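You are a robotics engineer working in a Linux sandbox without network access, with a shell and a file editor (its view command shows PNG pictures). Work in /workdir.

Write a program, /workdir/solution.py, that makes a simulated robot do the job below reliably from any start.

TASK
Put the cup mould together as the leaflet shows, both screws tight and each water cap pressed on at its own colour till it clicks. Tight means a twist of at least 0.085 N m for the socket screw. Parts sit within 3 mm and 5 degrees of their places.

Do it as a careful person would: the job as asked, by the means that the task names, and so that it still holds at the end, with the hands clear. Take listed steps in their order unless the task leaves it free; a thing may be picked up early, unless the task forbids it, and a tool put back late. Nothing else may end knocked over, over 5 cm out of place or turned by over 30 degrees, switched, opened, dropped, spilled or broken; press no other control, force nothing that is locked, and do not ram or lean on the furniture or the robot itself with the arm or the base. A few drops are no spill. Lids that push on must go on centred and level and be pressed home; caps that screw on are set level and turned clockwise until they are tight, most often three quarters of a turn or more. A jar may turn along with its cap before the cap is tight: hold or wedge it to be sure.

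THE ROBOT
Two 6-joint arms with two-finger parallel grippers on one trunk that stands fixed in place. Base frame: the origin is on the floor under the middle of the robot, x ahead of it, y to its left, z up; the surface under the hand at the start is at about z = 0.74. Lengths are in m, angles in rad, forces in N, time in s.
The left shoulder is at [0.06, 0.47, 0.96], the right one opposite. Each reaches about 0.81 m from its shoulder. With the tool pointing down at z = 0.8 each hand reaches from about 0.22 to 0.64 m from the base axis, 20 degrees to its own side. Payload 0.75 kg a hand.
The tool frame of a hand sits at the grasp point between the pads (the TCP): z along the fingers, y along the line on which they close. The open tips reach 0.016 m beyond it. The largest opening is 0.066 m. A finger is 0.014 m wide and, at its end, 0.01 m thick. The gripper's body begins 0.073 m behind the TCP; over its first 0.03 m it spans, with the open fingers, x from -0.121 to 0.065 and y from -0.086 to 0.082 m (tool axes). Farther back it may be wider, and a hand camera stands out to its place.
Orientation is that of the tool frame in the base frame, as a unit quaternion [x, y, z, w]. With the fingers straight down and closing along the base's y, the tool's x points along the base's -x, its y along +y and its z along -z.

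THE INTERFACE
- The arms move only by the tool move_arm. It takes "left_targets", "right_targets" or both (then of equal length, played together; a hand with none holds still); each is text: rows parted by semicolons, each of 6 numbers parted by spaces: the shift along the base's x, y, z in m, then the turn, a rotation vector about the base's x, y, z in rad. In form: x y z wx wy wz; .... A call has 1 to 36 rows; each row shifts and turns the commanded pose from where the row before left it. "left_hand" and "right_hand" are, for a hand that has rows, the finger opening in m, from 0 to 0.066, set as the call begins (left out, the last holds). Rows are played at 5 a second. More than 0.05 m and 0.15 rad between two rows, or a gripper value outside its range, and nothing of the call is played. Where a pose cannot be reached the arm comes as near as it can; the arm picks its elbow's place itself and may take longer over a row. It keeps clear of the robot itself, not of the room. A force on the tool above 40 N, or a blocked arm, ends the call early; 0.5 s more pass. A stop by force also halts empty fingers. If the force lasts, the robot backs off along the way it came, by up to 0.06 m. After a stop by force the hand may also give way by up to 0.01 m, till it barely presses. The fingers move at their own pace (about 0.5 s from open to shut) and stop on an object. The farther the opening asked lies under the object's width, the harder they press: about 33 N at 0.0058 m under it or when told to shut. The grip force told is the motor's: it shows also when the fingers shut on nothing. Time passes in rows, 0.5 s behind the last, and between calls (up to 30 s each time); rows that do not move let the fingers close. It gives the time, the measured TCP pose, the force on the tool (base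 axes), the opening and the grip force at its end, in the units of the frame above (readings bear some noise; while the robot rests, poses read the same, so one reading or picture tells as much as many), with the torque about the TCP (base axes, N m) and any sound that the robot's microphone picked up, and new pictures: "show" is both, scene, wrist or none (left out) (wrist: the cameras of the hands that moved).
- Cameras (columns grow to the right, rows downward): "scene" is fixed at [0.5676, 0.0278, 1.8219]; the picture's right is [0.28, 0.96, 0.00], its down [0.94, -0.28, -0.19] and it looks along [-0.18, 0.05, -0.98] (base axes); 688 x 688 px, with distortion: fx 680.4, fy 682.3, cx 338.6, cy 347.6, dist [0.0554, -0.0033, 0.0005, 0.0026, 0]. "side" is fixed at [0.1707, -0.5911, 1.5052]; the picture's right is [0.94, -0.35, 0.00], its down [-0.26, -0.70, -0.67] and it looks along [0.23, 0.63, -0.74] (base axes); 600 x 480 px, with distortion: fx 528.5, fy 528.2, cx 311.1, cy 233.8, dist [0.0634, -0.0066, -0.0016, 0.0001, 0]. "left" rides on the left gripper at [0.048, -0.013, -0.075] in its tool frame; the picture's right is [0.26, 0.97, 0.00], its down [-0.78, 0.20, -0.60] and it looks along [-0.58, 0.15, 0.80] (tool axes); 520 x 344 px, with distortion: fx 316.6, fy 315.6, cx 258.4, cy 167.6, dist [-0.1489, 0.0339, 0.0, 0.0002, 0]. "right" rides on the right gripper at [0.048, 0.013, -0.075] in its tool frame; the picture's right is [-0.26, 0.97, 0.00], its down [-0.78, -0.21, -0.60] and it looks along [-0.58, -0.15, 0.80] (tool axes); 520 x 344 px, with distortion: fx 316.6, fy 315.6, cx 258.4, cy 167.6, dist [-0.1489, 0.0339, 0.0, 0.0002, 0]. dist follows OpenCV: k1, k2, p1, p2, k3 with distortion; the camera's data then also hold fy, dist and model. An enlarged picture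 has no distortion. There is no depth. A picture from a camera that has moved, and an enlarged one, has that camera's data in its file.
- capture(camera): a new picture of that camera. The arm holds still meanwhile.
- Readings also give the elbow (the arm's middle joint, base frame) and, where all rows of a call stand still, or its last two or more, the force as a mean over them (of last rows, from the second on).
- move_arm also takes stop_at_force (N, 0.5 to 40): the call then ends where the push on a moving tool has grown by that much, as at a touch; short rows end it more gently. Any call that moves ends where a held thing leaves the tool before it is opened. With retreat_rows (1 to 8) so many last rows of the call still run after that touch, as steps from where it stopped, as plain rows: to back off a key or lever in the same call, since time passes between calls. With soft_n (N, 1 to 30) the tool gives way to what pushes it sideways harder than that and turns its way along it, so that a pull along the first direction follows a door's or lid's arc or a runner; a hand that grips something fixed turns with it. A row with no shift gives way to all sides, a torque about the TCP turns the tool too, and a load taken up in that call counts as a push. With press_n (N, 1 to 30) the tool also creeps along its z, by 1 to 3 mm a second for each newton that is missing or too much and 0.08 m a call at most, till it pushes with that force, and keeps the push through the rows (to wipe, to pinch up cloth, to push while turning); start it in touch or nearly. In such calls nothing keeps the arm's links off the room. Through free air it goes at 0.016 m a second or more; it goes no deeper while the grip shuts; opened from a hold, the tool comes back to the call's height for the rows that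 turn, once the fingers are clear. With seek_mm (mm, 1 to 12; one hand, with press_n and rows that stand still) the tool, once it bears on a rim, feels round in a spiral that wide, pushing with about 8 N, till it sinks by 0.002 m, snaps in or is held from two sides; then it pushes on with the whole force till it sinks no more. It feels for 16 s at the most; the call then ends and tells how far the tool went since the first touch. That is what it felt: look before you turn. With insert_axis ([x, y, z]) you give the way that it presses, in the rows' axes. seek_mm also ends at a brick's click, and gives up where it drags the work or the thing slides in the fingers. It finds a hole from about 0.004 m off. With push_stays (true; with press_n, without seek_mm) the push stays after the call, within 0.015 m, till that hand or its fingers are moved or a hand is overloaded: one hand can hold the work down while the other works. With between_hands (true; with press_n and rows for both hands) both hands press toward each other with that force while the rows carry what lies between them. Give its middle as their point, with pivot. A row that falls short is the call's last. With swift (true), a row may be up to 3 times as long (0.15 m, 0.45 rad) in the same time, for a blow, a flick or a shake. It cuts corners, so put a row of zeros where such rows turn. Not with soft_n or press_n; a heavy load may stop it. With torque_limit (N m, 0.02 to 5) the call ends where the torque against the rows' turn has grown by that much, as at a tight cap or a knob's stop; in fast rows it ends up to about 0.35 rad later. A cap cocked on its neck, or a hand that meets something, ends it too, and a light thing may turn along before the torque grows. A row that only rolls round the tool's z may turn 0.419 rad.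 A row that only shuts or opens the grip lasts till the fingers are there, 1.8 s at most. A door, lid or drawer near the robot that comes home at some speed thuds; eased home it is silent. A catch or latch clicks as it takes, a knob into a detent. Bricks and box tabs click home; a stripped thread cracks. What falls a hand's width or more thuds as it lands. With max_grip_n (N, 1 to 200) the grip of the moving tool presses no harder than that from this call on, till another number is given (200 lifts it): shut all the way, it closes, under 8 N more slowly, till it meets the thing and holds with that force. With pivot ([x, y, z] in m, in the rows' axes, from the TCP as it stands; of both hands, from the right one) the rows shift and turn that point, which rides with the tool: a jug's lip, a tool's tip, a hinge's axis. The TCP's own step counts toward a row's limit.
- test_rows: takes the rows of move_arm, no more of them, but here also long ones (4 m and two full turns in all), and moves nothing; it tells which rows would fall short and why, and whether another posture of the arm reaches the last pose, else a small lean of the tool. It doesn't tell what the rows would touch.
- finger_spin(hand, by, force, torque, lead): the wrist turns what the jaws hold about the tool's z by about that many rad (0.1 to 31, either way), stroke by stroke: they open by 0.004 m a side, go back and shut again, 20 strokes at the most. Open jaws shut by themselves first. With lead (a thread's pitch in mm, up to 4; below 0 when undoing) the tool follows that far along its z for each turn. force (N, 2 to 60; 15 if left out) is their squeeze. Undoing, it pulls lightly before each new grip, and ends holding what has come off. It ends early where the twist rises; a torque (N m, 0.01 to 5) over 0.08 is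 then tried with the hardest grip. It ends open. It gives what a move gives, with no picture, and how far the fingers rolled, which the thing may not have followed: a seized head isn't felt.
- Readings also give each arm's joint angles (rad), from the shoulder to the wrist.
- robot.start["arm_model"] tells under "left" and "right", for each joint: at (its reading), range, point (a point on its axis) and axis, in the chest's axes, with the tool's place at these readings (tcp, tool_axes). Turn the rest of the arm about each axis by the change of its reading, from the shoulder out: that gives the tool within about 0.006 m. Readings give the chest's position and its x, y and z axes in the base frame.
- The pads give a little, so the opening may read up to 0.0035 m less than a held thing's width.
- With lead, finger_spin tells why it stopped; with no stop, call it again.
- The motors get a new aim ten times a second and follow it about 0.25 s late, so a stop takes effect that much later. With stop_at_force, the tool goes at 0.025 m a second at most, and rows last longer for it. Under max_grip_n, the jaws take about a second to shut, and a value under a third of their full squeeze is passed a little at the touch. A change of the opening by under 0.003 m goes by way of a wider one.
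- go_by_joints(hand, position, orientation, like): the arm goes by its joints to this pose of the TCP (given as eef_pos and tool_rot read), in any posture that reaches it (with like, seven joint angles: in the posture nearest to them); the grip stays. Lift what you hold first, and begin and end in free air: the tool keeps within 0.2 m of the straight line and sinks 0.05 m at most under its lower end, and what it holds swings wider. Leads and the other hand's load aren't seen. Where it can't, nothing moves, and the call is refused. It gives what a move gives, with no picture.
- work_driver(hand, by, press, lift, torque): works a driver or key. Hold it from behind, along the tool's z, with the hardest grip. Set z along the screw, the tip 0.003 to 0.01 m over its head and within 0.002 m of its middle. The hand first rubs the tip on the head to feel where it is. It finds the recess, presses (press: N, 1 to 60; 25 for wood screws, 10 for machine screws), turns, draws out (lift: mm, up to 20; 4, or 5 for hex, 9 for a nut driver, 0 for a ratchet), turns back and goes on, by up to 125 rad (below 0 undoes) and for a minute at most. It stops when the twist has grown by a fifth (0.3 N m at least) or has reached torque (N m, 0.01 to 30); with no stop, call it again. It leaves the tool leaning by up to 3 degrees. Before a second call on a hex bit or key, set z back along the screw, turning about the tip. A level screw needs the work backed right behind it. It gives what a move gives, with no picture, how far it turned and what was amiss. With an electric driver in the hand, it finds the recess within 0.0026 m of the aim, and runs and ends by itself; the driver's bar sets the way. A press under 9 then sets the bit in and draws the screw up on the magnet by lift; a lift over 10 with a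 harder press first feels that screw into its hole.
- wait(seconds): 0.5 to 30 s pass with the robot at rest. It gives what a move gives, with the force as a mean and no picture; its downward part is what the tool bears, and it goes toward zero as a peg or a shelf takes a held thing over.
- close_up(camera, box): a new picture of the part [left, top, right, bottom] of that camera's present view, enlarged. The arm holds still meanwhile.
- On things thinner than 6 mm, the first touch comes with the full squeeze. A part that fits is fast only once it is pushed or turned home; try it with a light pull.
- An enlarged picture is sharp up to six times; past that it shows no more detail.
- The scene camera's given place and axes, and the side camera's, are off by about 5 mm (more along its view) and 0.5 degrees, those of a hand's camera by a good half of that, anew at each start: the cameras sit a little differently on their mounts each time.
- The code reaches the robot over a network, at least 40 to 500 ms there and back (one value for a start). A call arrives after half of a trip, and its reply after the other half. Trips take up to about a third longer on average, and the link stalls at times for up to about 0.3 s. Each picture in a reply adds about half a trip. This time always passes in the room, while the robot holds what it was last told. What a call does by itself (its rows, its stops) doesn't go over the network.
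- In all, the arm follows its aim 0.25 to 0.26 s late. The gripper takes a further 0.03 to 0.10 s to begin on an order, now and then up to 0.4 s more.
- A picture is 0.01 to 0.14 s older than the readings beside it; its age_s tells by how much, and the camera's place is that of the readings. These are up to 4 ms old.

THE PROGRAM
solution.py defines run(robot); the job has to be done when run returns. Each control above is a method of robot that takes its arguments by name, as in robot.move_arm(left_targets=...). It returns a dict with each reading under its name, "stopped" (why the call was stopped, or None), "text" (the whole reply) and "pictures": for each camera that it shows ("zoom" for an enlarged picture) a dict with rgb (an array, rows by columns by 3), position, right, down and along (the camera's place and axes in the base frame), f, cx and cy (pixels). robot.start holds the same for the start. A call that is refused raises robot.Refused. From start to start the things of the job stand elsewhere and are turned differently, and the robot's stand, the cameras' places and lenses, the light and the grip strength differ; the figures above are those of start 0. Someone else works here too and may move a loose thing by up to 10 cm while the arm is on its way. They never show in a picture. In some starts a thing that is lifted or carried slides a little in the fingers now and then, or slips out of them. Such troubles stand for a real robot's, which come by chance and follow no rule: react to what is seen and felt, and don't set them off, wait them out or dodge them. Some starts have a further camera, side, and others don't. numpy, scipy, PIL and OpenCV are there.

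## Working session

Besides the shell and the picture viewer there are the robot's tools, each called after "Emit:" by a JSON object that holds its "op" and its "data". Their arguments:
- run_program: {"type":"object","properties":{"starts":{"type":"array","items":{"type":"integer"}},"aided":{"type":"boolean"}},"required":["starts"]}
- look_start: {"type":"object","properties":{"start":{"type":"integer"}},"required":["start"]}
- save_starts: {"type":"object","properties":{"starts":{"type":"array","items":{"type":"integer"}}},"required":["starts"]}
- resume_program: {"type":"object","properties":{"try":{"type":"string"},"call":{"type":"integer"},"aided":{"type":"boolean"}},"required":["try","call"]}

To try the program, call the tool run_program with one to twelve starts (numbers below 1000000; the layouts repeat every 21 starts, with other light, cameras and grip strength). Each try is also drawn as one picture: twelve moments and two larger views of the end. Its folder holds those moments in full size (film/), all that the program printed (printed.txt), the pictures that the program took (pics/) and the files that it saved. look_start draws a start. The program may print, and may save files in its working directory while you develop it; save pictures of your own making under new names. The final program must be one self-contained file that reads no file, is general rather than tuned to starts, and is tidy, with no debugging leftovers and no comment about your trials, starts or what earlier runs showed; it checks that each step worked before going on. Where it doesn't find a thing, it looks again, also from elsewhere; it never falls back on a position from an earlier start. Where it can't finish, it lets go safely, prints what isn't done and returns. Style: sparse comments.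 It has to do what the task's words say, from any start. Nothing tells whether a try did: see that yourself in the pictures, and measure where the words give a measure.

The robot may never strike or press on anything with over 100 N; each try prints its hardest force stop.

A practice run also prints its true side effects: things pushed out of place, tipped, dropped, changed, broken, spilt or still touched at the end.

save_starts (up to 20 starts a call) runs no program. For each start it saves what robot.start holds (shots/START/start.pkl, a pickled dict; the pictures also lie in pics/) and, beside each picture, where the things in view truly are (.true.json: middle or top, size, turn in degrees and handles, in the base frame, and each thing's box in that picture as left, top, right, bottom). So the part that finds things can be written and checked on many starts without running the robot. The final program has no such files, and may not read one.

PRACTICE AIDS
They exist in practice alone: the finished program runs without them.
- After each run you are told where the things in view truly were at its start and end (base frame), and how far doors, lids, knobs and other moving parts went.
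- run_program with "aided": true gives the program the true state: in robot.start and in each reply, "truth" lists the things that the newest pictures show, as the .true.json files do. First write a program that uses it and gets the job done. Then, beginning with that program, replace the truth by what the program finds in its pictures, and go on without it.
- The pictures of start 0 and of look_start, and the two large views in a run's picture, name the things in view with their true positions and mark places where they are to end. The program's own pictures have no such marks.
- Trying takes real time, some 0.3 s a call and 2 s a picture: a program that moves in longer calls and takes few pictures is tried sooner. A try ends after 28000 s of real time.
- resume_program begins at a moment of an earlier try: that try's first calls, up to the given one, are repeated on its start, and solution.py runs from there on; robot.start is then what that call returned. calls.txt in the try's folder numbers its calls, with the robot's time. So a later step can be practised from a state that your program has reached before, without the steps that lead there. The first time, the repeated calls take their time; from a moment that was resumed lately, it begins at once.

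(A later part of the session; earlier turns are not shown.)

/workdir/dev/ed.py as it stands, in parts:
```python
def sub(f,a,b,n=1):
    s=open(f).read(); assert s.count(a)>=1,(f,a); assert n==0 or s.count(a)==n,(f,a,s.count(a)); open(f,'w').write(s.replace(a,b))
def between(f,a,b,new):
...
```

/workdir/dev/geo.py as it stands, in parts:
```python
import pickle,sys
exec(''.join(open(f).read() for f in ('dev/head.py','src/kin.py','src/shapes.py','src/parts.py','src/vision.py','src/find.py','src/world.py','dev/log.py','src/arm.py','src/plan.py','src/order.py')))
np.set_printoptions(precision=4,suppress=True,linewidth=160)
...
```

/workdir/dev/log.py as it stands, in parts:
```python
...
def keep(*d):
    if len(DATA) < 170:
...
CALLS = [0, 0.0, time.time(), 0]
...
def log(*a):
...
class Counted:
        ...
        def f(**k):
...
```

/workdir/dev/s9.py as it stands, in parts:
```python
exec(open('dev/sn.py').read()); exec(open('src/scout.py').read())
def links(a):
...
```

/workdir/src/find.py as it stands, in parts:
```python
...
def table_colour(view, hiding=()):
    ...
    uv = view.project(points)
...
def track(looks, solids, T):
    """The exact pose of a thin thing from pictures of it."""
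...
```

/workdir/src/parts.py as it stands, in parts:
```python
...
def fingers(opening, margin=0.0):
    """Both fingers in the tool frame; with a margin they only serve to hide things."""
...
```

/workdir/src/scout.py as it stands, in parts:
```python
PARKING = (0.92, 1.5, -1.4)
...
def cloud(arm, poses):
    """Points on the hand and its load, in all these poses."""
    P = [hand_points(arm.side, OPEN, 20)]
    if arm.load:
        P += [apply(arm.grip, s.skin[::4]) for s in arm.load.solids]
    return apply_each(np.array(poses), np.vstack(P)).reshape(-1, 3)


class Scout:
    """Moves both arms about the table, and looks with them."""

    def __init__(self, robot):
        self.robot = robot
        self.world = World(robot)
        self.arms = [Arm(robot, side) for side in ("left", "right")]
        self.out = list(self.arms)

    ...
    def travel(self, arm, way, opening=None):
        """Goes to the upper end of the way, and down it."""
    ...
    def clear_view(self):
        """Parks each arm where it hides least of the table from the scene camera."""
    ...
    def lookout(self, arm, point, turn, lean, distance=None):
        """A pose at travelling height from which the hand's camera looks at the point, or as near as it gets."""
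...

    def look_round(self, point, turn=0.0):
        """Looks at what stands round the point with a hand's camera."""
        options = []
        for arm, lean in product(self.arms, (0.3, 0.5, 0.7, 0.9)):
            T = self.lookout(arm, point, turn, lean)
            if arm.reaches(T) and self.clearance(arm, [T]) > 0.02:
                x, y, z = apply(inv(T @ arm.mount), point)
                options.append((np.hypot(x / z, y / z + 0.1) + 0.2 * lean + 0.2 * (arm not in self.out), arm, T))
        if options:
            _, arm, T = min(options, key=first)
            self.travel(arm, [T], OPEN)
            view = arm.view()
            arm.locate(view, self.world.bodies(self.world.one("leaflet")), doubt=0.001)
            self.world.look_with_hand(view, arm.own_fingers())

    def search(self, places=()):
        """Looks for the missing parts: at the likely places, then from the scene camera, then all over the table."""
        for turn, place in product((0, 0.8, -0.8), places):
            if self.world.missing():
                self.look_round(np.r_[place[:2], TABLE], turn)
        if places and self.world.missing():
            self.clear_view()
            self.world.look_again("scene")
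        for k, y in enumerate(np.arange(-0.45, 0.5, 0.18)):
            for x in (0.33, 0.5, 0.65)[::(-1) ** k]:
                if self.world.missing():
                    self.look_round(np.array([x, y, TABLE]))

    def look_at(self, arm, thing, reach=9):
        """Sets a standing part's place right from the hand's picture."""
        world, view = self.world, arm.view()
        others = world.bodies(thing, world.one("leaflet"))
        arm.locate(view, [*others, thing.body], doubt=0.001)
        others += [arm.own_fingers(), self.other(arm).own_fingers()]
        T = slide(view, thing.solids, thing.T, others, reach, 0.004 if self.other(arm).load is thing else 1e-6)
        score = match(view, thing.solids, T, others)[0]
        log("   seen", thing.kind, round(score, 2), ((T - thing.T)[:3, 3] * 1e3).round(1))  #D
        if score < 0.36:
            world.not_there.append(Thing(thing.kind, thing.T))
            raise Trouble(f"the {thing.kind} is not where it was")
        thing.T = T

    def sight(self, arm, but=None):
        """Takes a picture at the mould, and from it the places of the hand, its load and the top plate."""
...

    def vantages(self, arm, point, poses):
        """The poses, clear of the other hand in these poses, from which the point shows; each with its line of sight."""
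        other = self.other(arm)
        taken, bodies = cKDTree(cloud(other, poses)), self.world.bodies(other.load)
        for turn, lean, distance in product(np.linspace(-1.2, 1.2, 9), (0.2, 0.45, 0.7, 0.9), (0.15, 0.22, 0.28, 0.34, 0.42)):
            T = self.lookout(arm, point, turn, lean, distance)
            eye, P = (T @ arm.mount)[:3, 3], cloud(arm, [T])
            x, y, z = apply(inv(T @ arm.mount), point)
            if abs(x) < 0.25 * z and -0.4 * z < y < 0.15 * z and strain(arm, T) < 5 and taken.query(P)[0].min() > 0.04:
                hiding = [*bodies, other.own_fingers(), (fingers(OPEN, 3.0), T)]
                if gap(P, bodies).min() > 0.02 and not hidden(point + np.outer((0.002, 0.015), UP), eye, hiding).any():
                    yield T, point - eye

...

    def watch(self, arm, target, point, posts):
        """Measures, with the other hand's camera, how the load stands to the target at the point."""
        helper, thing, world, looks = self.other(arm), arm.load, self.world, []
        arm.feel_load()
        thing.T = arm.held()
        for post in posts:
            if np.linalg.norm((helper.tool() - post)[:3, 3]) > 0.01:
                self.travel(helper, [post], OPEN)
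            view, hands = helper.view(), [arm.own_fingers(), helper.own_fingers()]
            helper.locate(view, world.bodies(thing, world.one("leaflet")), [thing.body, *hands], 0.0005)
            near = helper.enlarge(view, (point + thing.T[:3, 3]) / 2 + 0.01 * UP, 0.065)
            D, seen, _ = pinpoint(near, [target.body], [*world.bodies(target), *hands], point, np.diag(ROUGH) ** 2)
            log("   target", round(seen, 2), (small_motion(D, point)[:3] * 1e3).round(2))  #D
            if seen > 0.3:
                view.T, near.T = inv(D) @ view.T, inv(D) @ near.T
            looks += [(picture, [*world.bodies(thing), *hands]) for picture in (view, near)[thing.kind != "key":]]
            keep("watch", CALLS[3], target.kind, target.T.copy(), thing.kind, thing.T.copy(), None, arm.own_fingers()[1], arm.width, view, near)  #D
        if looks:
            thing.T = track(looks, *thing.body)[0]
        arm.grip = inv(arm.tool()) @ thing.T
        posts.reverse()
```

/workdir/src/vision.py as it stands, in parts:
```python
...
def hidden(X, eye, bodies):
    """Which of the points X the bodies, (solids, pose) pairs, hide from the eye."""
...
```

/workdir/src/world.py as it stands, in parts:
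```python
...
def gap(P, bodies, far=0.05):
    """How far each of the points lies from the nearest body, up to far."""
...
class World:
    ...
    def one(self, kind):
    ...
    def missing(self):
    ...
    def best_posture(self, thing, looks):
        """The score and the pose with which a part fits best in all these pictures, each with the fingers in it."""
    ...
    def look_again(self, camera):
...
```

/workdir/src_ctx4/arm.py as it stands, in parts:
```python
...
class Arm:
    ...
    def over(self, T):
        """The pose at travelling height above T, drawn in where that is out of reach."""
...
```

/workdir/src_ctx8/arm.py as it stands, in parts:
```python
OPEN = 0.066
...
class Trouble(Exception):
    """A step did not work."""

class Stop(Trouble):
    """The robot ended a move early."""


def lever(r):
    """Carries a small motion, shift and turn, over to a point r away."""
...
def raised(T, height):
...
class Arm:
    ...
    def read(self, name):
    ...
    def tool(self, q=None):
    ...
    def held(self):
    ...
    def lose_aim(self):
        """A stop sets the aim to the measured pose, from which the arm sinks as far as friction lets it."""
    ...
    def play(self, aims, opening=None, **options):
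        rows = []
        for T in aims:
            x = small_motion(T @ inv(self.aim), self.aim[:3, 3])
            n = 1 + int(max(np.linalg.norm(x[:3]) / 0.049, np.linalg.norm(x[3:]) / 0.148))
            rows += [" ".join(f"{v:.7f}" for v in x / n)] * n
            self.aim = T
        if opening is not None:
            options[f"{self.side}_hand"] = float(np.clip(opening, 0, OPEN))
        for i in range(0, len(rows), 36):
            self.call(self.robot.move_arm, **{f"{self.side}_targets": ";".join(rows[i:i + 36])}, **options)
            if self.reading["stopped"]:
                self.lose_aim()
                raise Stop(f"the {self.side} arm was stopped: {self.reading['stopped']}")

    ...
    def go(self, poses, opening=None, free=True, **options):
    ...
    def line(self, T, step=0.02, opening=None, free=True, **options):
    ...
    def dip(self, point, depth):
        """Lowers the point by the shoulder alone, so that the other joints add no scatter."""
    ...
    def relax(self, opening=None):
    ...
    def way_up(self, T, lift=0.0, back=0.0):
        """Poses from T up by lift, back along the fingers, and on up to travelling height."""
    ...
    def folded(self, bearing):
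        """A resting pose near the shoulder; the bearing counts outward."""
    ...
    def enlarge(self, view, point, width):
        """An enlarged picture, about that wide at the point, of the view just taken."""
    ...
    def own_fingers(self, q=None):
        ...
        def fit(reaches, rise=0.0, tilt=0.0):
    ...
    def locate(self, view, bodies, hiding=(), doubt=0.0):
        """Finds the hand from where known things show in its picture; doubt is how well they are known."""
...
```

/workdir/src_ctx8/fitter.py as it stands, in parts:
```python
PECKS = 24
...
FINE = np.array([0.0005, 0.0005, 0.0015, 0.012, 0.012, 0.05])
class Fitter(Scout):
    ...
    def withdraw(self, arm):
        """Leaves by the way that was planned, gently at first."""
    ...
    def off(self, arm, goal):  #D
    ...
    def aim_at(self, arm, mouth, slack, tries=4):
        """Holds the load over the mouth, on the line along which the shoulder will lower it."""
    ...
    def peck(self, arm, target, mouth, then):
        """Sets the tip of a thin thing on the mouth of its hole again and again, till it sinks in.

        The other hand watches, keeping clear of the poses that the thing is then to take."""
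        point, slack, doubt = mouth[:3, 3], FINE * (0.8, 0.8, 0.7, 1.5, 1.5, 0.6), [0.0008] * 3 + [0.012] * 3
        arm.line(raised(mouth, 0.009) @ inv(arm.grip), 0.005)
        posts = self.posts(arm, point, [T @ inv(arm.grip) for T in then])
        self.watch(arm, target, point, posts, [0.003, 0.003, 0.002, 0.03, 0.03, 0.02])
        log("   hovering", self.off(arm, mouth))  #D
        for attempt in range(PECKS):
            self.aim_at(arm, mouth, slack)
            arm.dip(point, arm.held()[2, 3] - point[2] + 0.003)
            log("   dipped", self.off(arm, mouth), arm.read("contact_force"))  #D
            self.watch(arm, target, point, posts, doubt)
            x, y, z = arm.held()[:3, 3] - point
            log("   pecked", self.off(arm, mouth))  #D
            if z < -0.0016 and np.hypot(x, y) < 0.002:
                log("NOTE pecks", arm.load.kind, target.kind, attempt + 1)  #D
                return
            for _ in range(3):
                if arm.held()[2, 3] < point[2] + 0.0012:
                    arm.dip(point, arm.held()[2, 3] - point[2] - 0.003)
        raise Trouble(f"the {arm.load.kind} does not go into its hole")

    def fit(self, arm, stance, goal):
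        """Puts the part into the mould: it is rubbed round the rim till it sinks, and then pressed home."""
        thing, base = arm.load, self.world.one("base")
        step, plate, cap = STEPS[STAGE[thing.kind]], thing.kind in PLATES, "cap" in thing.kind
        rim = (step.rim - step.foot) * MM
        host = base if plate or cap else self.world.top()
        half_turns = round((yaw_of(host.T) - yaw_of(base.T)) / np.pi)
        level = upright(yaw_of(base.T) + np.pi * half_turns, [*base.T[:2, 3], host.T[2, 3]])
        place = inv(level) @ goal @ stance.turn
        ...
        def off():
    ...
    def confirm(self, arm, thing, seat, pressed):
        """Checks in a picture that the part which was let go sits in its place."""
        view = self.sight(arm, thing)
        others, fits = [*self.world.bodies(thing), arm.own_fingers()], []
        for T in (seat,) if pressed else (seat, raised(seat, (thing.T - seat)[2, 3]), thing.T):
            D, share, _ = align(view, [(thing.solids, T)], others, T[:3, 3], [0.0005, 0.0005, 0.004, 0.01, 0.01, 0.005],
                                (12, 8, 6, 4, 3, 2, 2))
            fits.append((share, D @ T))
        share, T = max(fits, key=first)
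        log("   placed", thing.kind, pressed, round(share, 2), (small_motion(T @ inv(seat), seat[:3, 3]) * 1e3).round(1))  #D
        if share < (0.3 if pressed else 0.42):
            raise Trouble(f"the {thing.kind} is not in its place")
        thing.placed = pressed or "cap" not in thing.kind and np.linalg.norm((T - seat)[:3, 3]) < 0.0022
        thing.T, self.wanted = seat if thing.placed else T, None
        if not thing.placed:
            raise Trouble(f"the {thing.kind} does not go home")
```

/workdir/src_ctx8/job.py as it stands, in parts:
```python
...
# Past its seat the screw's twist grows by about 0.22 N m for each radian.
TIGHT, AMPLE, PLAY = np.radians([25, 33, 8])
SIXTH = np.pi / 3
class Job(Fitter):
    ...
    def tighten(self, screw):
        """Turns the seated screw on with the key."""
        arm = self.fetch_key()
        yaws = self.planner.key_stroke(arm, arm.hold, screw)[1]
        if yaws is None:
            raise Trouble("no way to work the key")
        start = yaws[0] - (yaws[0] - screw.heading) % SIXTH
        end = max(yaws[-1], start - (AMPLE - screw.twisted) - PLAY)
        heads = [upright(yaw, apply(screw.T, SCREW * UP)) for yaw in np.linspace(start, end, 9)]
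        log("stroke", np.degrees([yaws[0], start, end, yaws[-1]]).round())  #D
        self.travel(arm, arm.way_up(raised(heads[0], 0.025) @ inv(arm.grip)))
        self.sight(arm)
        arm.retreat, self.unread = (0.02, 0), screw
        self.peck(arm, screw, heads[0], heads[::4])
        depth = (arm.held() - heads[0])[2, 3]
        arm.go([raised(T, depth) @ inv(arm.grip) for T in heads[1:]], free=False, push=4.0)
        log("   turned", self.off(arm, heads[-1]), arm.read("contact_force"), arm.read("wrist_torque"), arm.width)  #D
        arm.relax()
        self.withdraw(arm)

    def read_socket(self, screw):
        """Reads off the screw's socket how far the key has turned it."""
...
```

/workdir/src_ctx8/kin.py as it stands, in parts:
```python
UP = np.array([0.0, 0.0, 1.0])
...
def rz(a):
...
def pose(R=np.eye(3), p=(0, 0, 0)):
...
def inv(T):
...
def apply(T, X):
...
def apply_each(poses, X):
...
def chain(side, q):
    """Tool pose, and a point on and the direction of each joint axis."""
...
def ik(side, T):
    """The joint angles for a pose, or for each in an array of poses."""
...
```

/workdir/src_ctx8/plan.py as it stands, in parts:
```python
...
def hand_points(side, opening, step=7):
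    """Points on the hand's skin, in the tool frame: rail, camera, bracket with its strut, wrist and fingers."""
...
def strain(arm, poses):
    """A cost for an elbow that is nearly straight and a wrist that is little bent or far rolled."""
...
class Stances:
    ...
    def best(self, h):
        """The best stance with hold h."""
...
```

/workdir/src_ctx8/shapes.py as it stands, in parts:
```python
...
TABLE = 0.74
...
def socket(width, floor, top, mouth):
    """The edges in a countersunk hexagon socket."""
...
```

View /workdir/start0/pics/000_scene.png

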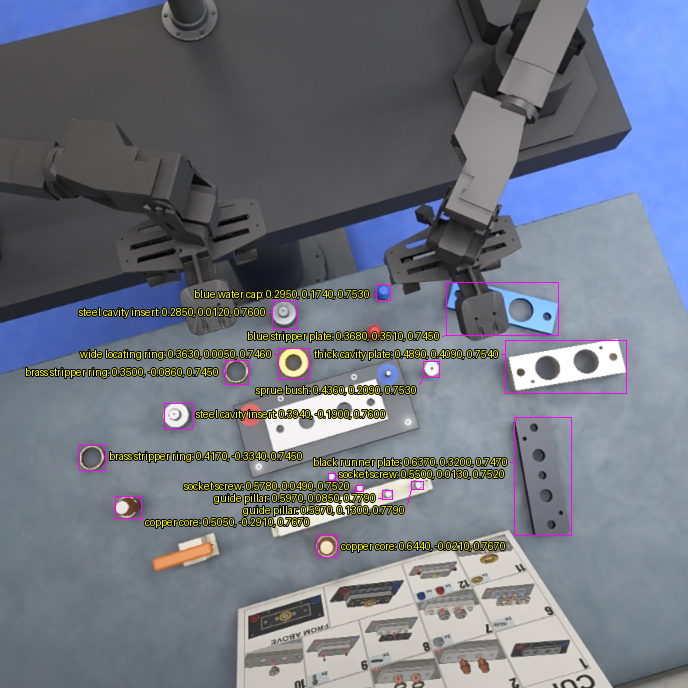

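```bash
cd /workdir; for r in runs/020_start*; do dev/L $(basename $r) | grep -i "TEXT" | grep -v "heard" | cut -c1-330 | head -8; done | head -50; cat src/kin.py | sed -n 1,98p | grep -n "def \|^[A-Z]" ; grep -n "def chain" -A16 src/kin.py
```

```text
[1475 p369 3021s 3219r] TEXT stopped in row 9 (right hand): the held thing left the tool; the commanded pose is now the measured one
[807 p199 1691s 1449r] TEXT stopped in row 8 (right hand): the arm was blocked; the commanded pose is now the measured one
[810 p199 1695s 1456r] TEXT stopped in row 5 (right hand): the held thing left the tool; the commanded pose is now the measured one
[228 p69 543s 426r] TEXT stopped in row 14 (left hand): the held thing left the tool; the commanded pose is now the measured one
[818 p210 1665s 1311r] TEXT left hand out of reach, approached as far as the arm can: row 1 (row 1: the arm would meet the other arm; short by 0.003 m and 0.0 rad)
[821 p212 1667s 1313r] TEXT right hand out of reach, approached as far as the arm can: row 1 (row 1: the arm would meet the other arm; short by 0.003 m and 0.052 rad)
[822 p212 1668s 1313r] TEXT right hand out of reach, approached as far as the arm can: row 1 (row 1: the arm would meet the other arm; short by 0.003 m and 0.035 rad)
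[851 p218 1722s 1364r] TEXT left hand out of reach, approached as far as the arm can: row 34 (row 34: the arm would meet the other arm; short by 0.016 m and 0.052 rad)
[855 p220 1726s 1367r] TEXT right hand out of reach, approached as far as the arm can: row 1 (row 1: the arm would meet the other arm; short by 0.019 m and 0.035 rad)
[867 p220 1743s 1376r] TEXT left hand out of reach, approached as far as the arm can: row 3 (row 3: the arm would meet the other arm; short by 0.009 m and 0.035 rad)
[889 p226 1782s 1402r] TEXT left hand out of reach, approached as far as the arm can: row 34 (row 34: the arm would meet the other arm; short by 0.005 m and 0.017 rad)
[893 p228 1786s 1406r] TEXT right hand out of reach, approached as far as the arm can: row 1 (row 1: the arm would meet the other arm; short by 0.025 m and 0.035 rad)
[323 p89 735s 555r] TEXT stopped in row 14 (left hand): the held thing left the tool; the commanded pose is now the measured one
[282 p78 621s 489r] TEXT stopped in row 9 (left hand): the held thing left the tool; the commanded pose is now the measured one
[652 p171 1369s 1092r] TEXT stopped in row 3 (left hand): the held thing left the tool; the commanded pose is now the measured one
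[894 p202 1899s 1509r] TEXT stopped in row 6 (left hand): the held thing left the tool; the commanded pose is now the measured one
[983 p226 2082s 1640r] TEXT stopped in row 7 (left hand): the held thing left the tool; the commanded pose is now the measured one
2:UP = np.array([0.0, 0.0, 1.0])
3:SHOULDER = {"left": np.array([0.06, 0.47, 0.96]), "right": np.array([0.06, -0.47, 0.96])}
4:JOINT_SIGN = {"left": np.array([-1, 1, 1, -1, 1, -1]), "right": np.ones(6)}
5:ELBOW = np.array([0.05955, 0.0, 0.3])
6:FOREARM, HAND = 0.3, 0.1997
9:def first(pair):
13:def rot(v):
17:def rotvec(R):
21:def rz(a):
26:def ry(a):
31:def pose(R=np.eye(3), p=(0, 0, 0)):
37:def inv(T):
41:def apply(T, X):
45:def apply_each(poses, X):
49:def wrap(a):
53:def chain(side, q):
68:def fk(side, q):
72:def jacobian(side, q):
77:def wrist(side, T):
81:def ik(side, T):
96:def tool_rot(heading, lean=0.0):
53:def chain(side, q):
54-    """Tool pose, and a point on and the direction of each joint axis."""
55-    p, R = SHOULDER[side], np.eye(3)
56-    points, axes = [], []
57-    links = (None, ELBOW, FOREARM * UP, None, None, HAND * UP)
58-    for j, link in enumerate(links):
59-        pitch = j in (1, 2, 4)
60-        points.append(p)
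61-        axes.append(R[:, 1 if pitch else 2])
62-        R = R @ (ry if pitch else rz)(q[j])
63-        if link is not None:
64-            p = p + R @ link
65-    return pose(R, p), np.array(points), np.array(axes)
66-
67-
68-def fk(side, q):
69-    return chain(side, q)[0]
```

```bash
cd /workdir; cat src/vision.py; cat dev/mock.py
```

```text
class View:
    """A picture with its lens; T is the camera's pose in the base frame."""

    def __init__(self, picture):
        self.rgb = picture["rgb"]
        self.h, self.w = self.rgb.shape[:2]
        self.light = cv2.GaussianBlur(self.rgb.astype(np.float32) ** 2 / 256, (0, 0), 0.6)
        self.img = np.sqrt(np.sqrt(self.light) + 0.5) * 64
        self.f = np.array([picture["f"], picture.get("fy", picture["f"])])
        self.c = np.array([picture["cx"], picture["cy"]])
        self.dist = picture.get("dist", np.zeros(5))
        axes = np.c_[picture["right"], picture["down"], picture["along"]]
        self.T = pose(Rotation.from_matrix(axes).as_matrix(), picture["position"])
        self.cache = {}
        self.white = np.ones(3)

    def pixels(self, X):
        """Pixels of points given in the camera's own frame."""
        xy = X[..., :2] / np.maximum(X[..., 2:], 1e-4)
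        x, y = xy[..., :1], xy[..., 1:]
        r2 = np.minimum(x * x + y * y, 2.0)
        k1, k2, p1, p2 = self.dist[:4]
        shear = np.concatenate([2 * p1 * x * y + p2 * (r2 + 2 * x * x), p1 * (r2 + 2 * y * y) + 2 * p2 * x * y], -1)
        return (xy * (1 + k1 * r2 + k2 * r2 * r2) + shear) * self.f + self.c

    def project(self, X):
        return self.pixels(apply(inv(self.T), X))

    def within(self, uv, margin=3):
        return ((uv > margin) & (uv < (self.w - 1 - margin, self.h - 1 - margin))).all(-1)

    def sample(self, uv, img=None):
        uv = uv.astype(np.float32)
        return cv2.remap(self.img if img is None else img, uv[..., 0], uv[..., 1], cv2.INTER_LINEAR,
                         borderMode=cv2.BORDER_REPLICATE)

    def ridges(self, slack):
        """Per edge direction, how clear an edge lies within about slack pixels."""
        if slack not in self.cache:
            self.cache[slack] = ridge_maps(self.img, slack)
        return self.cache[slack]

    def discount(self, uv, slack):
        """Takes the edges at these pixels, which belong to other things, as saying nothing."""
        known = np.zeros((self.h, self.w), np.uint8)
        known[tuple(uv.round().astype(int).T[::-1])] = 1
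        self.cache[slack] = np.minimum(self.ridges(slack), 1 - 0.7 * cv2.dilate(known, np.ones((2 * slack + 1,) * 2)))


def ridge_maps(img, slack):
    gx, gy = cv2.Sobel(img, -1, 1, 0) / 8, cv2.Sobel(img, -1, 0, 1) / 8
    xx, xy, yy = (gx * gx).sum(2), (gx * gy).sum(2), (gy * gy).sum(2)
    disc = cv2.getStructuringElement(cv2.MORPH_ELLIPSE, (2 * (slack // 2) + 1,) * 2)
    maps = []
    for a in np.arange(8) * np.pi / 8:
        c, s = np.float32(np.cos(a)), np.float32(np.sin(a))
        across = np.maximum(xx * c * c + 2 * xy * c * s + yy * s * s, 0)
        g = np.maximum(np.sqrt(across) - 2 * np.sqrt(np.maximum(xx + yy - across, 0)) - 0.7, 0)
        maps.append(cv2.GaussianBlur(cv2.dilate(g / (g + 4), disc), (0, 0), 0.3 + 0.4 * slack))
    return np.array(maps)


def direction_bins(n):
    return np.round(np.arctan2(n[..., 1], n[..., 0]) * 8 / np.pi).astype(int) % 8


def hidden(X, eye, bodies):
    """Which of the points X the bodies, (solids, pose) pairs, hide from the eye."""
    out = np.zeros(len(X), bool)
    D = eye - X
    for solids, T in bodies:
        back = inv(T)
        for s in solids:
            C = apply(T, (s.lo + s.hi) / 2) - X
            t = np.clip((C * D).sum(1) / (D * D).sum(1), 0, 1)
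            near = ~out & (((C - t[:, None] * D) ** 2).sum(1) < ((s.hi - s.lo) ** 2).sum() / 4)
            if near.any():
                out[near] = s.hides(apply(back, X[near]), apply(back, eye))
    return out


def outline(view, solids, T, others=(), spacing=4.0, margin=3):
    """Points and directions, in the body's own frame, of the edges that the camera sees."""
    eye = view.T[:3, 3]
    own = apply(inv(T), eye)
    E = np.vstack([c for s in solids
                   for c in s.curves(own, spacing * np.linalg.norm(own - (s.lo + s.hi) / 2) / view.f[0])])
    X = apply(T, E[:, :3])
    seen = view.within(view.project(X), margin) & (apply(inv(view.T), X)[:, 2] > 0.01)
    seen[seen] = ~hidden(X[seen], eye, [(solids, T), *others])
    return E[seen]


def pixels_and_normals(view, E, T):
    C = inv(view.T) @ T
    uv = view.pixels(apply(C, E[:, :3]))
    d = view.pixels(apply(C, E[:, :3] + 1e-4 * E[:, 3:])) - uv
    d /= np.linalg.norm(d, axis=1)[:, None] + 1e-12
    return uv, np.c_[-d[:, 1], d[:, 0]]


def nearest_edges(view, uv, n, reach):
    """Signed distance to the likeliest edge from each point, and how clear that edge is (0 to 1)."""
    s = np.arange(-2 * reach - 2, 2 * reach + 3) / 2
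    line = uv[:, None] + s[None, :, None] * n[:, None]
    t = 1.5 * np.c_[n[:, 1], -n[:, 0]][:, None]
    left, middle, right = (view.sample(line + k * t, view.light) for k in (-1, 0, 1))
    mean = (left + middle + right) / 3
    across = np.linalg.norm(mean[:, 2:] - mean[:, :-2], axis=2)
    g = np.maximum(across - np.linalg.norm(right - left, axis=2)[:, 1:-1] / 3, 0)
    s, peak = s[2:-2], g[:, 1:-1]
    contrast = peak * 16 / (mean[:, 2:-2].mean(2) + 1) ** 0.75
    clear = contrast / (contrast + 8)
    merit = np.where((peak >= g[:, :-2]) & (peak > g[:, 2:]) & (contrast > 2), clear, 0)
    merit = merit * np.exp(-(s / (0.8 * reach)) ** 2)
    i, k = np.arange(len(uv)), merit.argmax(1)
    a, b, c = g[i, k], g[i, k + 1], g[i, k + 2]
    fine = np.clip(0.5 * (a - c) / np.minimum(a - 2 * b + c, -1e-6), -0.5, 0.5)
    return s[k] + fine / 2, np.where(merit[i, k] > 0, clear[i, k], 0)


def shift_scores(view, E, T, shifts, slack):
    """How well the outline lies on edges for each of the shifts (base axes)."""
    if not len(E):
        return np.zeros(len(shifts))
    bins = direction_bins(pixels_and_normals(view, E, T)[1])
    X, maps = apply(inv(view.T) @ T, E[:, :3]), view.ridges(slack)
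    scores = []
    for part in np.array_split(shifts @ view.T[:3, :3], 1 + len(shifts) * len(E) // 300000):
        uv = view.pixels((X + part[:, None]).astype(np.float32))
        u, v = np.clip(uv + 0.5, 0, (view.w - 1, view.h - 1)).astype(int).transpose(2, 0, 1)
        scores.append((maps[bins, v, u] * view.within(uv, 0)).mean(1))
    return np.concatenate(scores)


def grid(*axes):
    """All combinations of offsets; each axis is (direction, half range, step)."""
    values = [np.arange(-int(half / step), int(half / step) + 1) * step for _, half, step in axes]
    return np.stack(np.meshgrid(*values), -1).reshape(-1, len(axes)) @ np.array([a[0] for a in axes])


def motion(x, pivot):
    R = rot(x[3:])
    return pose(R, pivot + x[:3] - R @ pivot)


def small_motion(D, point):
    return np.r_[apply(D, point) - point, rotvec(D[:3, :3])]


def scene_outline(view, bodies, fixed, spacing):
    """The seen edges of all bodies, in the base frame."""
    out = [np.zeros((0, 6))]
    for i, (solids, T) in enumerate(bodies):
        E = outline(view, solids, T, [*bodies[:i], *bodies[i + 1:], *fixed], spacing)
        out.append(np.c_[apply(T, E[:, :3]), E[:, 3:] @ T[:3, :3].T])
    return np.vstack(out)


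def align(view, bodies, fixed, pivot, spread, reaches=(6, 4, 3, 2, 2), start=np.zeros(6), spacing=3.0):
    """Moves the bodies as one till their edges lie on the picture's.

    spread is the prior: six deviations (shift, turn about the pivot), or a matrix whose columns are
    the likely errors. Gives the motion, the share of edges found, and the motion's covariance."""
    B = np.diag(spread) if np.ndim(spread) == 1 else spread
    u = np.linalg.lstsq(B, start, rcond=None)[0]
    share, H, E = 0.0, np.eye(B.shape[1]), None
    for k, reach in enumerate(reaches):
        D = motion(B @ u, pivot)
        if E is None or k == len(reaches) - 2:
            E = scene_outline(view, [(s, D @ T) for s, T in bodies], fixed, spacing)
            E = np.c_[apply(inv(D), E[:, :3]), E[:, 3:] @ D[:3, :3]]
        if len(E) < 8:
            break
        uv, n = pixels_and_normals(view, E, D)
        d, w = nearest_edges(view, uv, n, reach)
        X, eps = apply(D, E[:, :3]), 1e-5
        slope = np.stack([((view.project(X + e * eps) - uv) * n).sum(1) / eps for e in np.eye(3)], 1)
        J = np.c_[slope, np.cross(X - apply(D, pivot), slope)] @ B
        step = np.zeros_like(u)
        for _ in range(5):
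            weight = w / (1 + ((d - J @ step) / (0.1 + reach / 4)) ** 2)
            H = (J.T * weight) @ J + np.eye(len(u))
            step = np.linalg.solve(H, J.T @ (weight * d) - u)
        u = u + step
        share = np.mean((w > 0.25) & (np.abs(d - J @ step) < 0.9))
    return motion(B @ u, pivot), share, B @ np.linalg.inv(H) @ B.T


# dry run of the job's logic: ideal arms, no real vision
import sys
exec(open('dev/p1.py').read().split("if __name__")[0]); exec(''.join(open(f'src/{n}.py').read() for n in('scout','fitter','job')))
GIVE=GIVE*0; BAND=BAND*1e-3
def align(view,bodies,fixed,pivot,spread,*a,**k): return np.eye(4),0.9,np.eye(6)*1e-8
def match(*a): return 0.8,1.0,(0,0)
def pinpoint(view,bodies,others,pivot,doubt): return np.eye(4),0.9,doubt
HEAD=[0.3]
def socket_heading(*a):
    if 'read_socket' in [f.name for f in traceback.extract_stack()]: HEAD[0]-=0.3
    return HEAD[0]%(np.pi/3),0.5
def slide(view,solids,T,*a): return T
World.picture=lambda *a,**k:None
World.tiles=lambda *a:None
World.find_key=lambda *a:None
World.look_again=lambda s,*a:s.find_parts()
World.look_with_hand=lambda s,*a:s.missing() and s.find_parts()
Arm.locate=lambda *a,**k:0.9
Arm.calibrate_mount=lambda *a:None
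Arm.learn_friction=lambda *a:None
orub=Arm.rub
def rub(s,point,push,radius,shift=np.zeros(3)):
    orub(s,point,push,radius,shift)
    if s.load and radius>=0.001 and push<9: s.line(raised(s.tool(),-0.006))
Arm.rub=rub
otake=Job.take
def take(s,thing,plan): s.robot.robot.w=plan.hold.width; otake(s,thing,plan)
Job.take=take
class Ears(Arm):
    pass
orub2=Arm.rub
def rub2(s,point,push,*a):
    orub2(s,point,push,*a); s.clicks+=push==10
Arm.rub=rub2
def dump(): pass
class Mock:
    Refused=RuntimeError
    def __init__(s,i,fails=()):
        s.start=pickle.load(open(f'shots/{i}/start.pkl','rb')); s.r=dict(s.start); s.r['text']=''; s.n=0; s.fails=fails; s.w=0.01
        s.aim={a:fk(a,np.delete(s.r[a+'_joint angles'],2)*JOINT_SIGN[a]) for a in('left','right')}
    def move_arm(s,**k):
        s.r=dict(s.r); s.n+=1; s.r['stopped']=None; s.r['pictures']={}
        for a in s.aim:
            if a+'_targets' in k:
                rows=k[a+'_targets'].split(';'); assert len(rows)<=36
                for row in rows:
                    x=np.array(row.split(),float); assert np.linalg.norm(x[:3])<=.05 and np.linalg.norm(x[3:])<=.15
                    s.aim[a]=motion(x,s.aim[a][:3,3])@s.aim[a]
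                s.r['t']+=len(rows)*.2+.5
                s.r[a+'_joint angles']=np.insert(ik(a,s.aim[a])*JOINT_SIGN[a],2,0)
                if a+'_hand' in k:
                    o=k[a+'_hand']; s.r[a+'_gripper_width']=o if o else (0.009 if 'run_in' in [f.name for f in traceback.extract_stack()] else s.w-.001)
                if k.get('torque_limit',9)<.12: s.r['stopped']='torque'
                if s.n in s.fails: s.r['stopped']='mock'; s.r[a+'_gripper_width']=0 if s.n%2 else s.r[a+'_gripper_width']
        return s.r
    def capture(s,camera): return {'pictures':{camera:s.start['pictures'][camera]}}
    def close_up(s,camera,box): return {'pictures':{'zoom':s.start['pictures'][camera]}}
i=int(sys.argv[1]); LOGFILE.append(open('my/mock.txt','w'))
robot=Counted(Mock(i,[int(a) for a in sys.argv[2:]])); job=Job(robot); WORLD.append(job.world); W0=mkworld(i)
def ff(s,camera): s.things=[Thing(t.kind,t.T) for t in W0.things]; s.red_side=1; return None,None
World.find_fixtures=ff
count=[0]
def fp(s,*a,**k):
    count[0]+=1
    if count[0]%6==0:
        for kind in s.missing():
            s.things.append(Thing(kind,next(t.T for t in W0.things if t.kind==kind and all(np.abs(u.T-t.T).max()>1e-3 for u in s.things if u.kind==kind))))
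World.find_parts=fp
job.work(); print('\n'.join(NOTES)); print(CALLS)
```

```bash
cd /workdir; grep -h "out of reach" runs/01[4-9]*/{log,printed}.txt 2>/dev/null | cut -c1-260 | head -12; for r in 020_start0 020_start10 020_start13 020_start2 020_start5 020_start6; do echo == $r; dev/L $r | grep -B12 "left the tool" | grep -v "locate\|   top\|barred" | cut -c1-200 | grep "^\[[^]]*\] [a-z]\|left the tool\|gripped\|lifted" | tail -8; done; cat runs/020_start5/printed.txt | tail -30 | cut -c1-250; ls runs/020_start5
```

```text
[615 p172 1314s 1628r]       TEXT left hand out of reach, approached as far as the arm can: row 5 (row 5: the arm would meet the robot's body; short by 0.009 m and 0.0 rad)
[619 p173 1324s 1635r]       TEXT left hand out of reach, approached as far as the arm can: row 21 (row 21: the arm would meet the robot's body; short by 0.004 m and 0.0 rad) | stopped in row 21 (left hand): the arm was blocked (arm near the robot's body); the
[322 p92 682s 797r]       TEXT left hand out of reach, approached as far as the arm can: row 1 (row 1: joint 2 at its end (1 is at the shoulder); short by 0.01 m and 0.017 rad)
== 020_start0
[1471 p369 3011s 3207r] target 0.66 [0.34 2.23 0.28]
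[1471 p369 3011s 3207r] load 0.93 [ 0.02 0.1 -2.73 5.95 -2.02 1.76]
[1471 p369 3011s 3207r] load 0.87 [ 0.11 0.4 0.18 -3.88 2.44 15.2 ]
[1471 p369 3011s 3207r] pecked [-0.14 -0.3 -2.8 -0.38 0.49 0.86]
[1472 p369 3015s 3212r] turned [-1.49 1.5 -4.33 -1.19 0.27 1.74] [-3.2, -5.6, 0.8] [0.31, 0.03, 0.54] 0.0146
[1475 p369 3021s 3219r] TEXT stopped in row 9 (right hand): the held thing left the tool; the commanded pose is now the measured one
[1475 p369 3021s 3219r] TROUBLE the right arm was stopped: stopped in row 9 (right hand): the held thing left the tool; the commanded pose is now the measured one
== 020_start10
[803 p199 1681s 1436r] target 0.79 [0.79 0.03 0.26]
[803 p199 1681s 1436r] load 0.89 [-1.09 -0.25 -0.67 -2.98 10.87 -0.51]
[803 p199 1681s 1436r] load 0.96 [ 0.37 0.11 -0.15 -1.22 1.49 5.38]
[803 p199 1681s 1436r] pecked [-0.01 -0.17 -4.24 0.47 1.61 0.41]
[804 p199 1686s 1441r] turned [ 0.33 0.28 -4.55 -0.47 0.1 2.59] [2.3, 0.6, 10.2] [-0.1, 0.51, 0.44] 0.015
[810 p199 1695s 1456r] TEXT stopped in row 5 (right hand): the held thing left the tool; the commanded pose is now the measured one
[810 p199 1695s 1456r] TROUBLE the right arm was stopped: stopped in row 5 (right hand): the held thing left the tool; the commanded pose is now the measured one
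== 020_start13
[215 p67 515s 413r] placed pillar True 0.78 [ 0.1 -0.2 0.3 4.2 3.1 0. ]
[216 p67 520s 416r] pillar left 22.0 [(np.float64(0.5), np.float64(-0.4), 0.026, 0.055, 0.032, 0.0), (np.float64(0.1), np.float64(1.05), 0.026, 0.055, 0.064, 0.0)] [0.64 0.19 0.744] [0.5034 0.2072 0.7
[218 p68 524s 418r] seen pillar 0.54 [-0.2 0.1 0. ]
[220 p69 527s 420r] seen pillar 0.58 [ 0.6 -0.1 -0. ]
[226 p69 538s 424r] at grasp 5 [ 0.1 0.7 0.4 0.2 -2.9 0. ]
[227 p69 539s 425r] gripped 0.0106 24.0 [-0.7 -1.4 1.1 -5.1 -2.6 -0.9]
[228 p69 543s 426r] TEXT stopped in row 14 (left hand): the held thing left the tool; the commanded pose is now the measured one
[228 p69 543s 426r] TROUBLE the left arm was stopped: stopped in row 14 (left hand): the held thing left the tool; the commanded pose is now the measured one
== 020_start2
== 020_start5
[313 p87 705s 537r] placed cavity True 0.9 [ 0.3 0.3 0.3 1.8 2.2 -0.4]
[314 p87 710s 544r] insert left 36.0 [(np.float64(0.9), np.float64(-0.92), 0.032, 0.055, 0.025, 0.0), (np.float64(9.5), np.float64(1.57), 0.032, 0.055, 0.05, 0.0)] [ 0.5088 -0.0975 0.74 ] [0.5245 0.15
[316 p88 720s 548r] seen insert 0.42 [ 0.5 0.1 -0. ]
[318 p89 724s 550r] seen insert 0.42 [-1.1 1.1 -0. ]
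[321 p89 730s 553r] at grasp 2 [-0.8 -0.3 0.8 -9.5 0. 2.2]
[322 p89 731s 553r] gripped 0.0167 33.0 [ 0.7 0.1 0.9 -13.2 -5. 1.8]
[323 p89 735s 555r] TEXT stopped in row 14 (left hand): the held thing left the tool; the commanded pose is now the measured one
[323 p89 735s 555r] TROUBLE the left arm was stopped: stopped in row 14 (left hand): the held thing left the tool; the commanded pose is now the measured one
== 020_start6
[894 p202 1899s 1509r] TROUBLE the left arm was stopped: stopped in row 6 (left hand): the held thing left the tool; the commanded pose is now the measured one
[979 p226 2071s 1627r] target 0.61 [-0.46 0.14 0.46]
[979 p226 2071s 1627r] load 0.84 [ 0.2 0.09 -2.29 -3.13 3.45 0.71]
[979 p226 2071s 1627r] load 0.96 [-0.24 -0.12 -0.15 0.93 0.69 -6.58]
[979 p226 2071s 1627r] pecked [-0.15 0.3 -4.52 0.15 0.32 0.84]
[980 p226 2076s 1632r] turned [-0.35 -0.22 -6.02 -1.33 0.16 2.12] [-2.0, 0.8, 2.8] [0.03, -0.13, 0.4] 0.0154
[983 p226 2082s 1640r] TEXT stopped in row 7 (left hand): the held thing left the tool; the commanded pose is now the measured one
[983 p226 2082s 1640r] TROUBLE the left arm was stopped: stopped in row 7 (left hand): the held thing left the tool; the commanded pose is now the measured one
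solution.py:461: RuntimeWarning: Mean of empty slice.
  scores.append((maps[bins, v, u] * view.within(uv, 0)).mean(1))
numpy/_core/_methods.py:136: RuntimeWarning: invalid value encountered in divide
  ret = um.true_divide(
[323 p89 735s 555r] TROUBLE the left arm was stopped: stopped in row 14 (left hand): the held thing left the tool; the commanded p
[413 p117 1093s 922r] TROUBLE the insert is not where it was
[473 p145 1617s 1545r] TROUBLE the insert is not where it was
[510 p165 1946s 1981r] TROUBLE no way to reach the insert
[512 p165 1956s 1984r] TROUBLE no way to reach the insert
[513 p165 1957s 1985r] TROUBLE no way to reach the insert
[514 p165 1959s 1985r] TROUBLE no way to reach the insert
[515 p165 1960s 1986r] TROUBLE no way to reach the insert
[516 p165 1961s 1987r] TROUBLE no way to reach the insert
[517 p165 1963s 1988r] TROUBLE no way to reach the insert
[517 p165 1963s 1988r] NOTE gave up: no way to reach the insert
[520 p165 1973s 1991r] NOTE end
calls.txt
data.pkl
film
film.png
log.pkl
log.txt
pics
printed.txt
solution.py
```

```bash
cd /workdir; cat dev/ed.py; cp -r src src_ctx9; cat > my/e1.py <<'EOF'
exec(open('dev/ed.py').read())
# arm
sub('src/arm.py','''            if self.reading["stopped"]:
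                self.lose_aim()
                raise Stop(f"the {self.side} arm was stopped: {self.reading['stopped']}")''',
'''            if self.reading["stopped"] or "out of reach" in self.reading["text"]:
                self.lose_aim()
                raise Trouble(f"the {self.side} arm was stopped: {self.reading['stopped'] or 'out of reach'}")''')
sub('src/arm.py','''class Stop(Trouble):
    """The robot ended a move early."""


''','')
# scout
sub('src/scout.py','''    """Points on the hand and its load, in all these poses."""
    P = [hand_points(arm.side, OPEN, 20)]
    if arm.load:
        P += [apply(arm.grip, s.skin[::4]) for s in arm.load.solids]
    return apply_each(np.array(poses), np.vstack(P)).reshape(-1, 3)
''','''    """Points on the forearm, the hand and its load, in all these poses."""
    P = [hand_points(arm.side, OPEN, 20)]
    if arm.load:
        P += [apply(arm.grip, s.skin[::4]) for s in arm.load.solids]
    forearms = [np.linspace(*chain(arm.side, q)[1][2:4], 13) for q in ik(arm.side, np.array(poses))]
    return np.vstack([*apply_each(np.array(poses), np.vstack(P)), *(np.vstack(forearms)[:, None] + 0.04 * STAR)])
''')
sub('src/scout.py','''ROUGH = ''','''STAR = np.vstack([np.eye(3), -np.eye(3)])
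ROUGH = ''')
between('src/scout.py','    def search(self','    def look_at(','''    def look_from_above(self):
        self.clear_view()
        self.world.look_again("scene")

    def search(self, places=()):
        """Looks for the missing parts: at the likely places, then from the scene camera, then all over the table."""
        world = self.world
        sweep = [np.array([x, y]) for k, y in enumerate(np.arange(-0.45, 0.5, 0.18)) for x in (0.33, 0.5, 0.65)[::(-1) ** k]]
        looks = [partial(self.look_round, place, turn) for turn in (0, 0.8, -0.8) for place in places]
        looks[len(places):len(places)] = [self.look_from_above] * bool(places)
        for look in looks + [partial(self.look_round, place) for place in sweep]:
            if world.missing():
                known = world.things[:]
                look()
                for thing in [t for t in world.things if t not in known and t.kind in world.upset and t.round]:
                    self.examine(thing)

    def examine(self, thing):
        """Makes sure, in enlarged pictures from several sides, of a part that may have fallen over."""
        world, point, looks = self.world, thing.middle, []
        found = [(arm, list(self.vantages(arm, point, [self.other(arm).folded(PARKING[0])], False))) for arm in self.arms]
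        arm, vantages = max(found, key=lambda f: len(f[1]) + 5 * (f[0] in self.out))
        for post in well_apart(vantages, 3):
            self.travel(arm, [post], OPEN)
            view = arm.view()
            arm.locate(view, world.bodies(thing, world.one("leaflet")), doubt=0.001)
            near = arm.enlarge(view, point, 0.16)
            near.white = table_colour(view, [arm.own_fingers(), *world.bodies()])
            looks.append((near, arm.own_fingers()))
            keep("examine", CALLS[3], thing.kind, thing.T.copy(), arm.own_fingers()[1], arm.width, near.white, near)  #D
        if looks:
            score, T = world.best_posture(thing, looks)
            log("NOTE examined", thing.kind, round(score, 2), T[:3, 3], T[:3, 2].round(2))  #D
            if score > 0.33:
                thing.T = T
            else:
                world.things.remove(thing)
                world.not_there.append(thing)

''')
sub('src/scout.py','''        """Looks at what stands round the point with a hand's camera."""
        options = []''','''        """Looks at what stands round this place on the table with a hand's camera."""
        point, options = np.r_[place[:2], TABLE], []''')
sub('src/scout.py','def look_round(self, point, turn=0.0):','def look_round(self, place, turn=0.0):')
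between('src/scout.py','    def vantages(self','    def watch(','''    def vantages(self, arm, point, poses, hand_hides=True):
        """The poses, clear of the other hand in these poses, from which the point shows; each with its line of sight."""
        other = self.other(arm)
        taken, bodies = cKDTree(cloud(other, poses)), self.world.bodies(other.load)
        hiding = [b for b in bodies if gap(point[None], [b])[0] > 0.002 or hand_hides] + [other.own_fingers()] * hand_hides
        for turn, lean, distance in product(np.linspace(-1.2, 1.2, 9), (0.2, 0.45, 0.7, 0.9), (0.15, 0.22, 0.28, 0.34, 0.42)):
            T = self.lookout(arm, point, turn, lean, distance)
            eye, (x, y, z) = (T @ arm.mount)[:3, 3], apply(inv(T @ arm.mount), point)
            if abs(x) < 0.25 * z and -0.4 * z < y < 0.15 * z and strain(arm, T) < 5:
                P, marks = cloud(arm, [T]), point + np.outer((0.002, 0.015), UP)
                if taken.query(P)[0].min() > 0.04 and gap(P, bodies).min() > 0.02:
                    if not hidden(marks, eye, [*hiding, (fingers(OPEN, 3.0), T)]).any():
                        yield T, point - eye

    def posts(self, arm, point, poses):
        """Two vantages from which the other hand sees where something is."""
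        found = list(self.vantages(self.other(arm), point, [*poses, *arm.way_up(arm.tool(), *arm.retreat)]))
        log("   posts", len(found), [((T @ self.other(arm).mount)[:3, 3] - point).round(2) for T in well_apart(found, 2)])  #D
        return well_apart(found, 2)

''')
sub('src/scout.py','''class Scout:''','''def well_apart(vantages, count):
    """The poses of those vantages that, between them, fix a point best."""
    sights = [(T, (np.eye(3) - np.outer(ray, ray) / (ray @ ray)) / (ray @ ray)) for T, ray in vantages]
    groups = combinations(sights[::1 + len(sights) // (24 if count > 2 else 200)], min(count, len(sights)))
    return [T for T, _ in min(groups, key=lambda g: np.trace(np.linalg.inv(sum(s for _, s in g) + 0.1 * np.eye(3))))]


class Scout:''')
sub('src/scout.py','''        if looks:
            thing.T = track(looks, *thing.body)[0]
        arm.grip = inv(arm.tool()) @ thing.T
        posts.reverse()''','''        thing.T, score = track(looks, *thing.body) if looks else (thing.T, 1.0)
        arm.grip = inv(arm.tool()) @ thing.T
        posts.reverse()
        return score > 0.3''')
sub('src/scout.py','"""Measures, with the other hand\'s camera, how the load stands to the target at the point."""',
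 '"""Measures, with the other hand\'s camera, how the load stands to the target at the point; False if unseen."""')
# fitter
between('src/fitter.py','        point, slack, doubt = mouth','    def fit(self','''        point, unseen = mouth[:3, 3], 0
        arm.line(raised(mouth, 0.009) @ inv(arm.grip), 0.005)
        posts = self.posts(arm, point, [T @ inv(arm.grip) for T in then])
        self.watch(arm, target, point, posts)
        log("   hovering", self.off(arm, mouth))  #D
        for attempt in range(PECKS):
            self.aim_at(arm, mouth, FINE * (0.8, 0.8, 0.7, 1.5, 1.5, 0.6))
            arm.dip(point, arm.held()[2, 3] - point[2] + 0.003)
            log("   dipped", self.off(arm, mouth), arm.read("contact_force"))  #D
            unseen = 0 if self.watch(arm, target, point, posts) else unseen + 1
            x, y, z = arm.held()[:3, 3] - point
            log("   pecked", self.off(arm, mouth))  #D
            if not unseen and z < -0.0016 and np.hypot(x, y) < (0.0035 if z < -0.004 else 0.002):
                log("NOTE pecks", arm.load.kind, target.kind, attempt + 1)  #D
                return
            for _ in range(3):
                if arm.held()[2, 3] < point[2] + 0.0012:
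                    arm.dip(point, arm.held()[2, 3] - point[2] - 0.003)
            if unseen > 2:
                break
        raise Trouble(f"the {arm.load.kind} does not go into its hole")

''')
sub('src/fitter.py','''        thing.placed = pressed or "cap" not in thing.kind and np.linalg.norm((T - seat)[:3, 3]) < 0.0022
''','''        x, y, z = (T - seat)[:3, 3]
        thing.placed = pressed or "cap" not in thing.kind and max(np.hypot(x, y), z) < 0.0022
''')
# job
sub('src/job.py','np.radians([25, 33, 8])','np.radians([15, 25, 8])')
sub('src/job.py','''        arm.relax()
        self.withdraw(arm)

    def read_socket''','''        self.ease_out(arm)
        self.withdraw(arm)

    def ease_out(self, arm):
        """Takes the twist off the key and wiggles it out of the socket."""
        arm.relax()
        start = arm.held()
        turns = np.r_[0.6 * PLAY, [1.2 * PLAY] * 2, 1.2 * PLAY + 0.05 * np.sin(np.arange(17) * np.pi / 2)]
        heights = np.r_[0, 0, 0, np.linspace(0, 0.01, 17)]
        poses = [raised(start, height) @ pose(rz(turn)) @ inv(arm.grip) for turn, height in zip(turns, heights)]
        arm.go(poses[:3], free=False)
        log("   turned back", self.off(arm, start), arm.read("contact_force"), arm.read("wrist_torque"), arm.width)  #D
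        arm.go(poses[3:], free=False)
        log("   eased out", self.off(arm, start), arm.read("contact_force"), arm.read("wrist_torque"), arm.width)  #D

    def read_socket''')
EOF
python3 my/e1.py; cat dev/head.py; grep -n "Stop" src/*.py; cat dev/p1.py
```

```text
def sub(f,a,b,n=1):
    s=open(f).read(); assert s.count(a)>=1,(f,a); assert n==0 or s.count(a)==n,(f,a,s.count(a)); open(f,'w').write(s.replace(a,b))
def between(f,a,b,new):
    s=open(f).read(); assert s.count(a)==1,(f,a,s.count(a)); i=s.index(a); j=s.index(b,i+1) if b else len(s); open(f,'w').write(s[:i]+new+s[j:])
import re
from collections import Counter, namedtuple
from functools import lru_cache
from itertools import combinations, product

import cv2
import numpy as np
from scipy.linalg import null_space
from scipy.ndimage import map_coordinates
from scipy.spatial import ConvexHull, cKDTree
from scipy.spatial.transform import Rotation
exec(open('dev/geo.py').read())
import time
class R: pass
LEAF=pickle.load(open('my/leaf.pkl','rb'))
def mkworld(i):
    w=World(None); B=true_base(i); w.things=[Thing('base',B),Thing('rack',B@RACK_BEHIND),Thing('key',B@HOLDER_BESIDE@IN_HOLDER),Thing('holder',B@HOLDER_BESIDE),Thing('leaflet',LEAF[i][0] if i not in (4,11,13) else B@pose(p=(0,.27,0)))]
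    w.things+=[Thing(k,T) for k,T in truth(i)]
    if i not in (4,11,13) and w.has_room('red cap',LEAF[i][1]): w.things.append(Thing('red cap',LEAF[i][1]))
    return w
def mkarms(i):
    r=R(); r.start=pickle.load(open(f'shots/{i}/start.pkl','rb')); return [Arm(r,s) for s in('left','right')]
if __name__=='__main__' and sys.argv[0].endswith('p1.py'):
  for i in map(int,sys.argv[1:]):
    arms=mkarms(i); w=mkworld(i); w.red_side=1; B=w.one('base').T; t0=time.time(); out=[]; P=Planner(w,arms)
    for stage,step in enumerate(STEPS):
        n=0
        while P.goals(step.kind) and P.waiting(step.kind) and n<6:
            n+=1
            try: m=P.next_move(stage)
            except Trouble as e:
                t=P.waiting(step.kind)[0]; out.append(f'FAIL {e} {(inv(B)@t.T)[:2,3]*1e3}'); t.T=P.goals(step.kind)[0]; t.placed=True; continue
            p=m.plan
            if p.cost>14 or not m.final: out.append(f'{m.thing.kind}:{p.arm.side[0]}{np.degrees(p.hold.lean):.0f}/{p.take.cost:.0f}/{p.put.cost:.0f}'+(f'{p.take.way}' if p.take.way[1] else '')+(f'b{p.take.back}' if p.take.back>.06 else '')+('' if m.final else f'@{stage}{((inv(B)@m.thing.T)[:2,3]*1e3).round()}->{((inv(B)@m.goal)[:2,3]*1e3).round()}')+('WEB' if p.hold.cost>29 else ''))
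            m.thing.T=m.goal; m.thing.placed=m.final
    print(i,B[:2,3].round(2),' '.join(out),round(time.time()-t0),flush=True)
```

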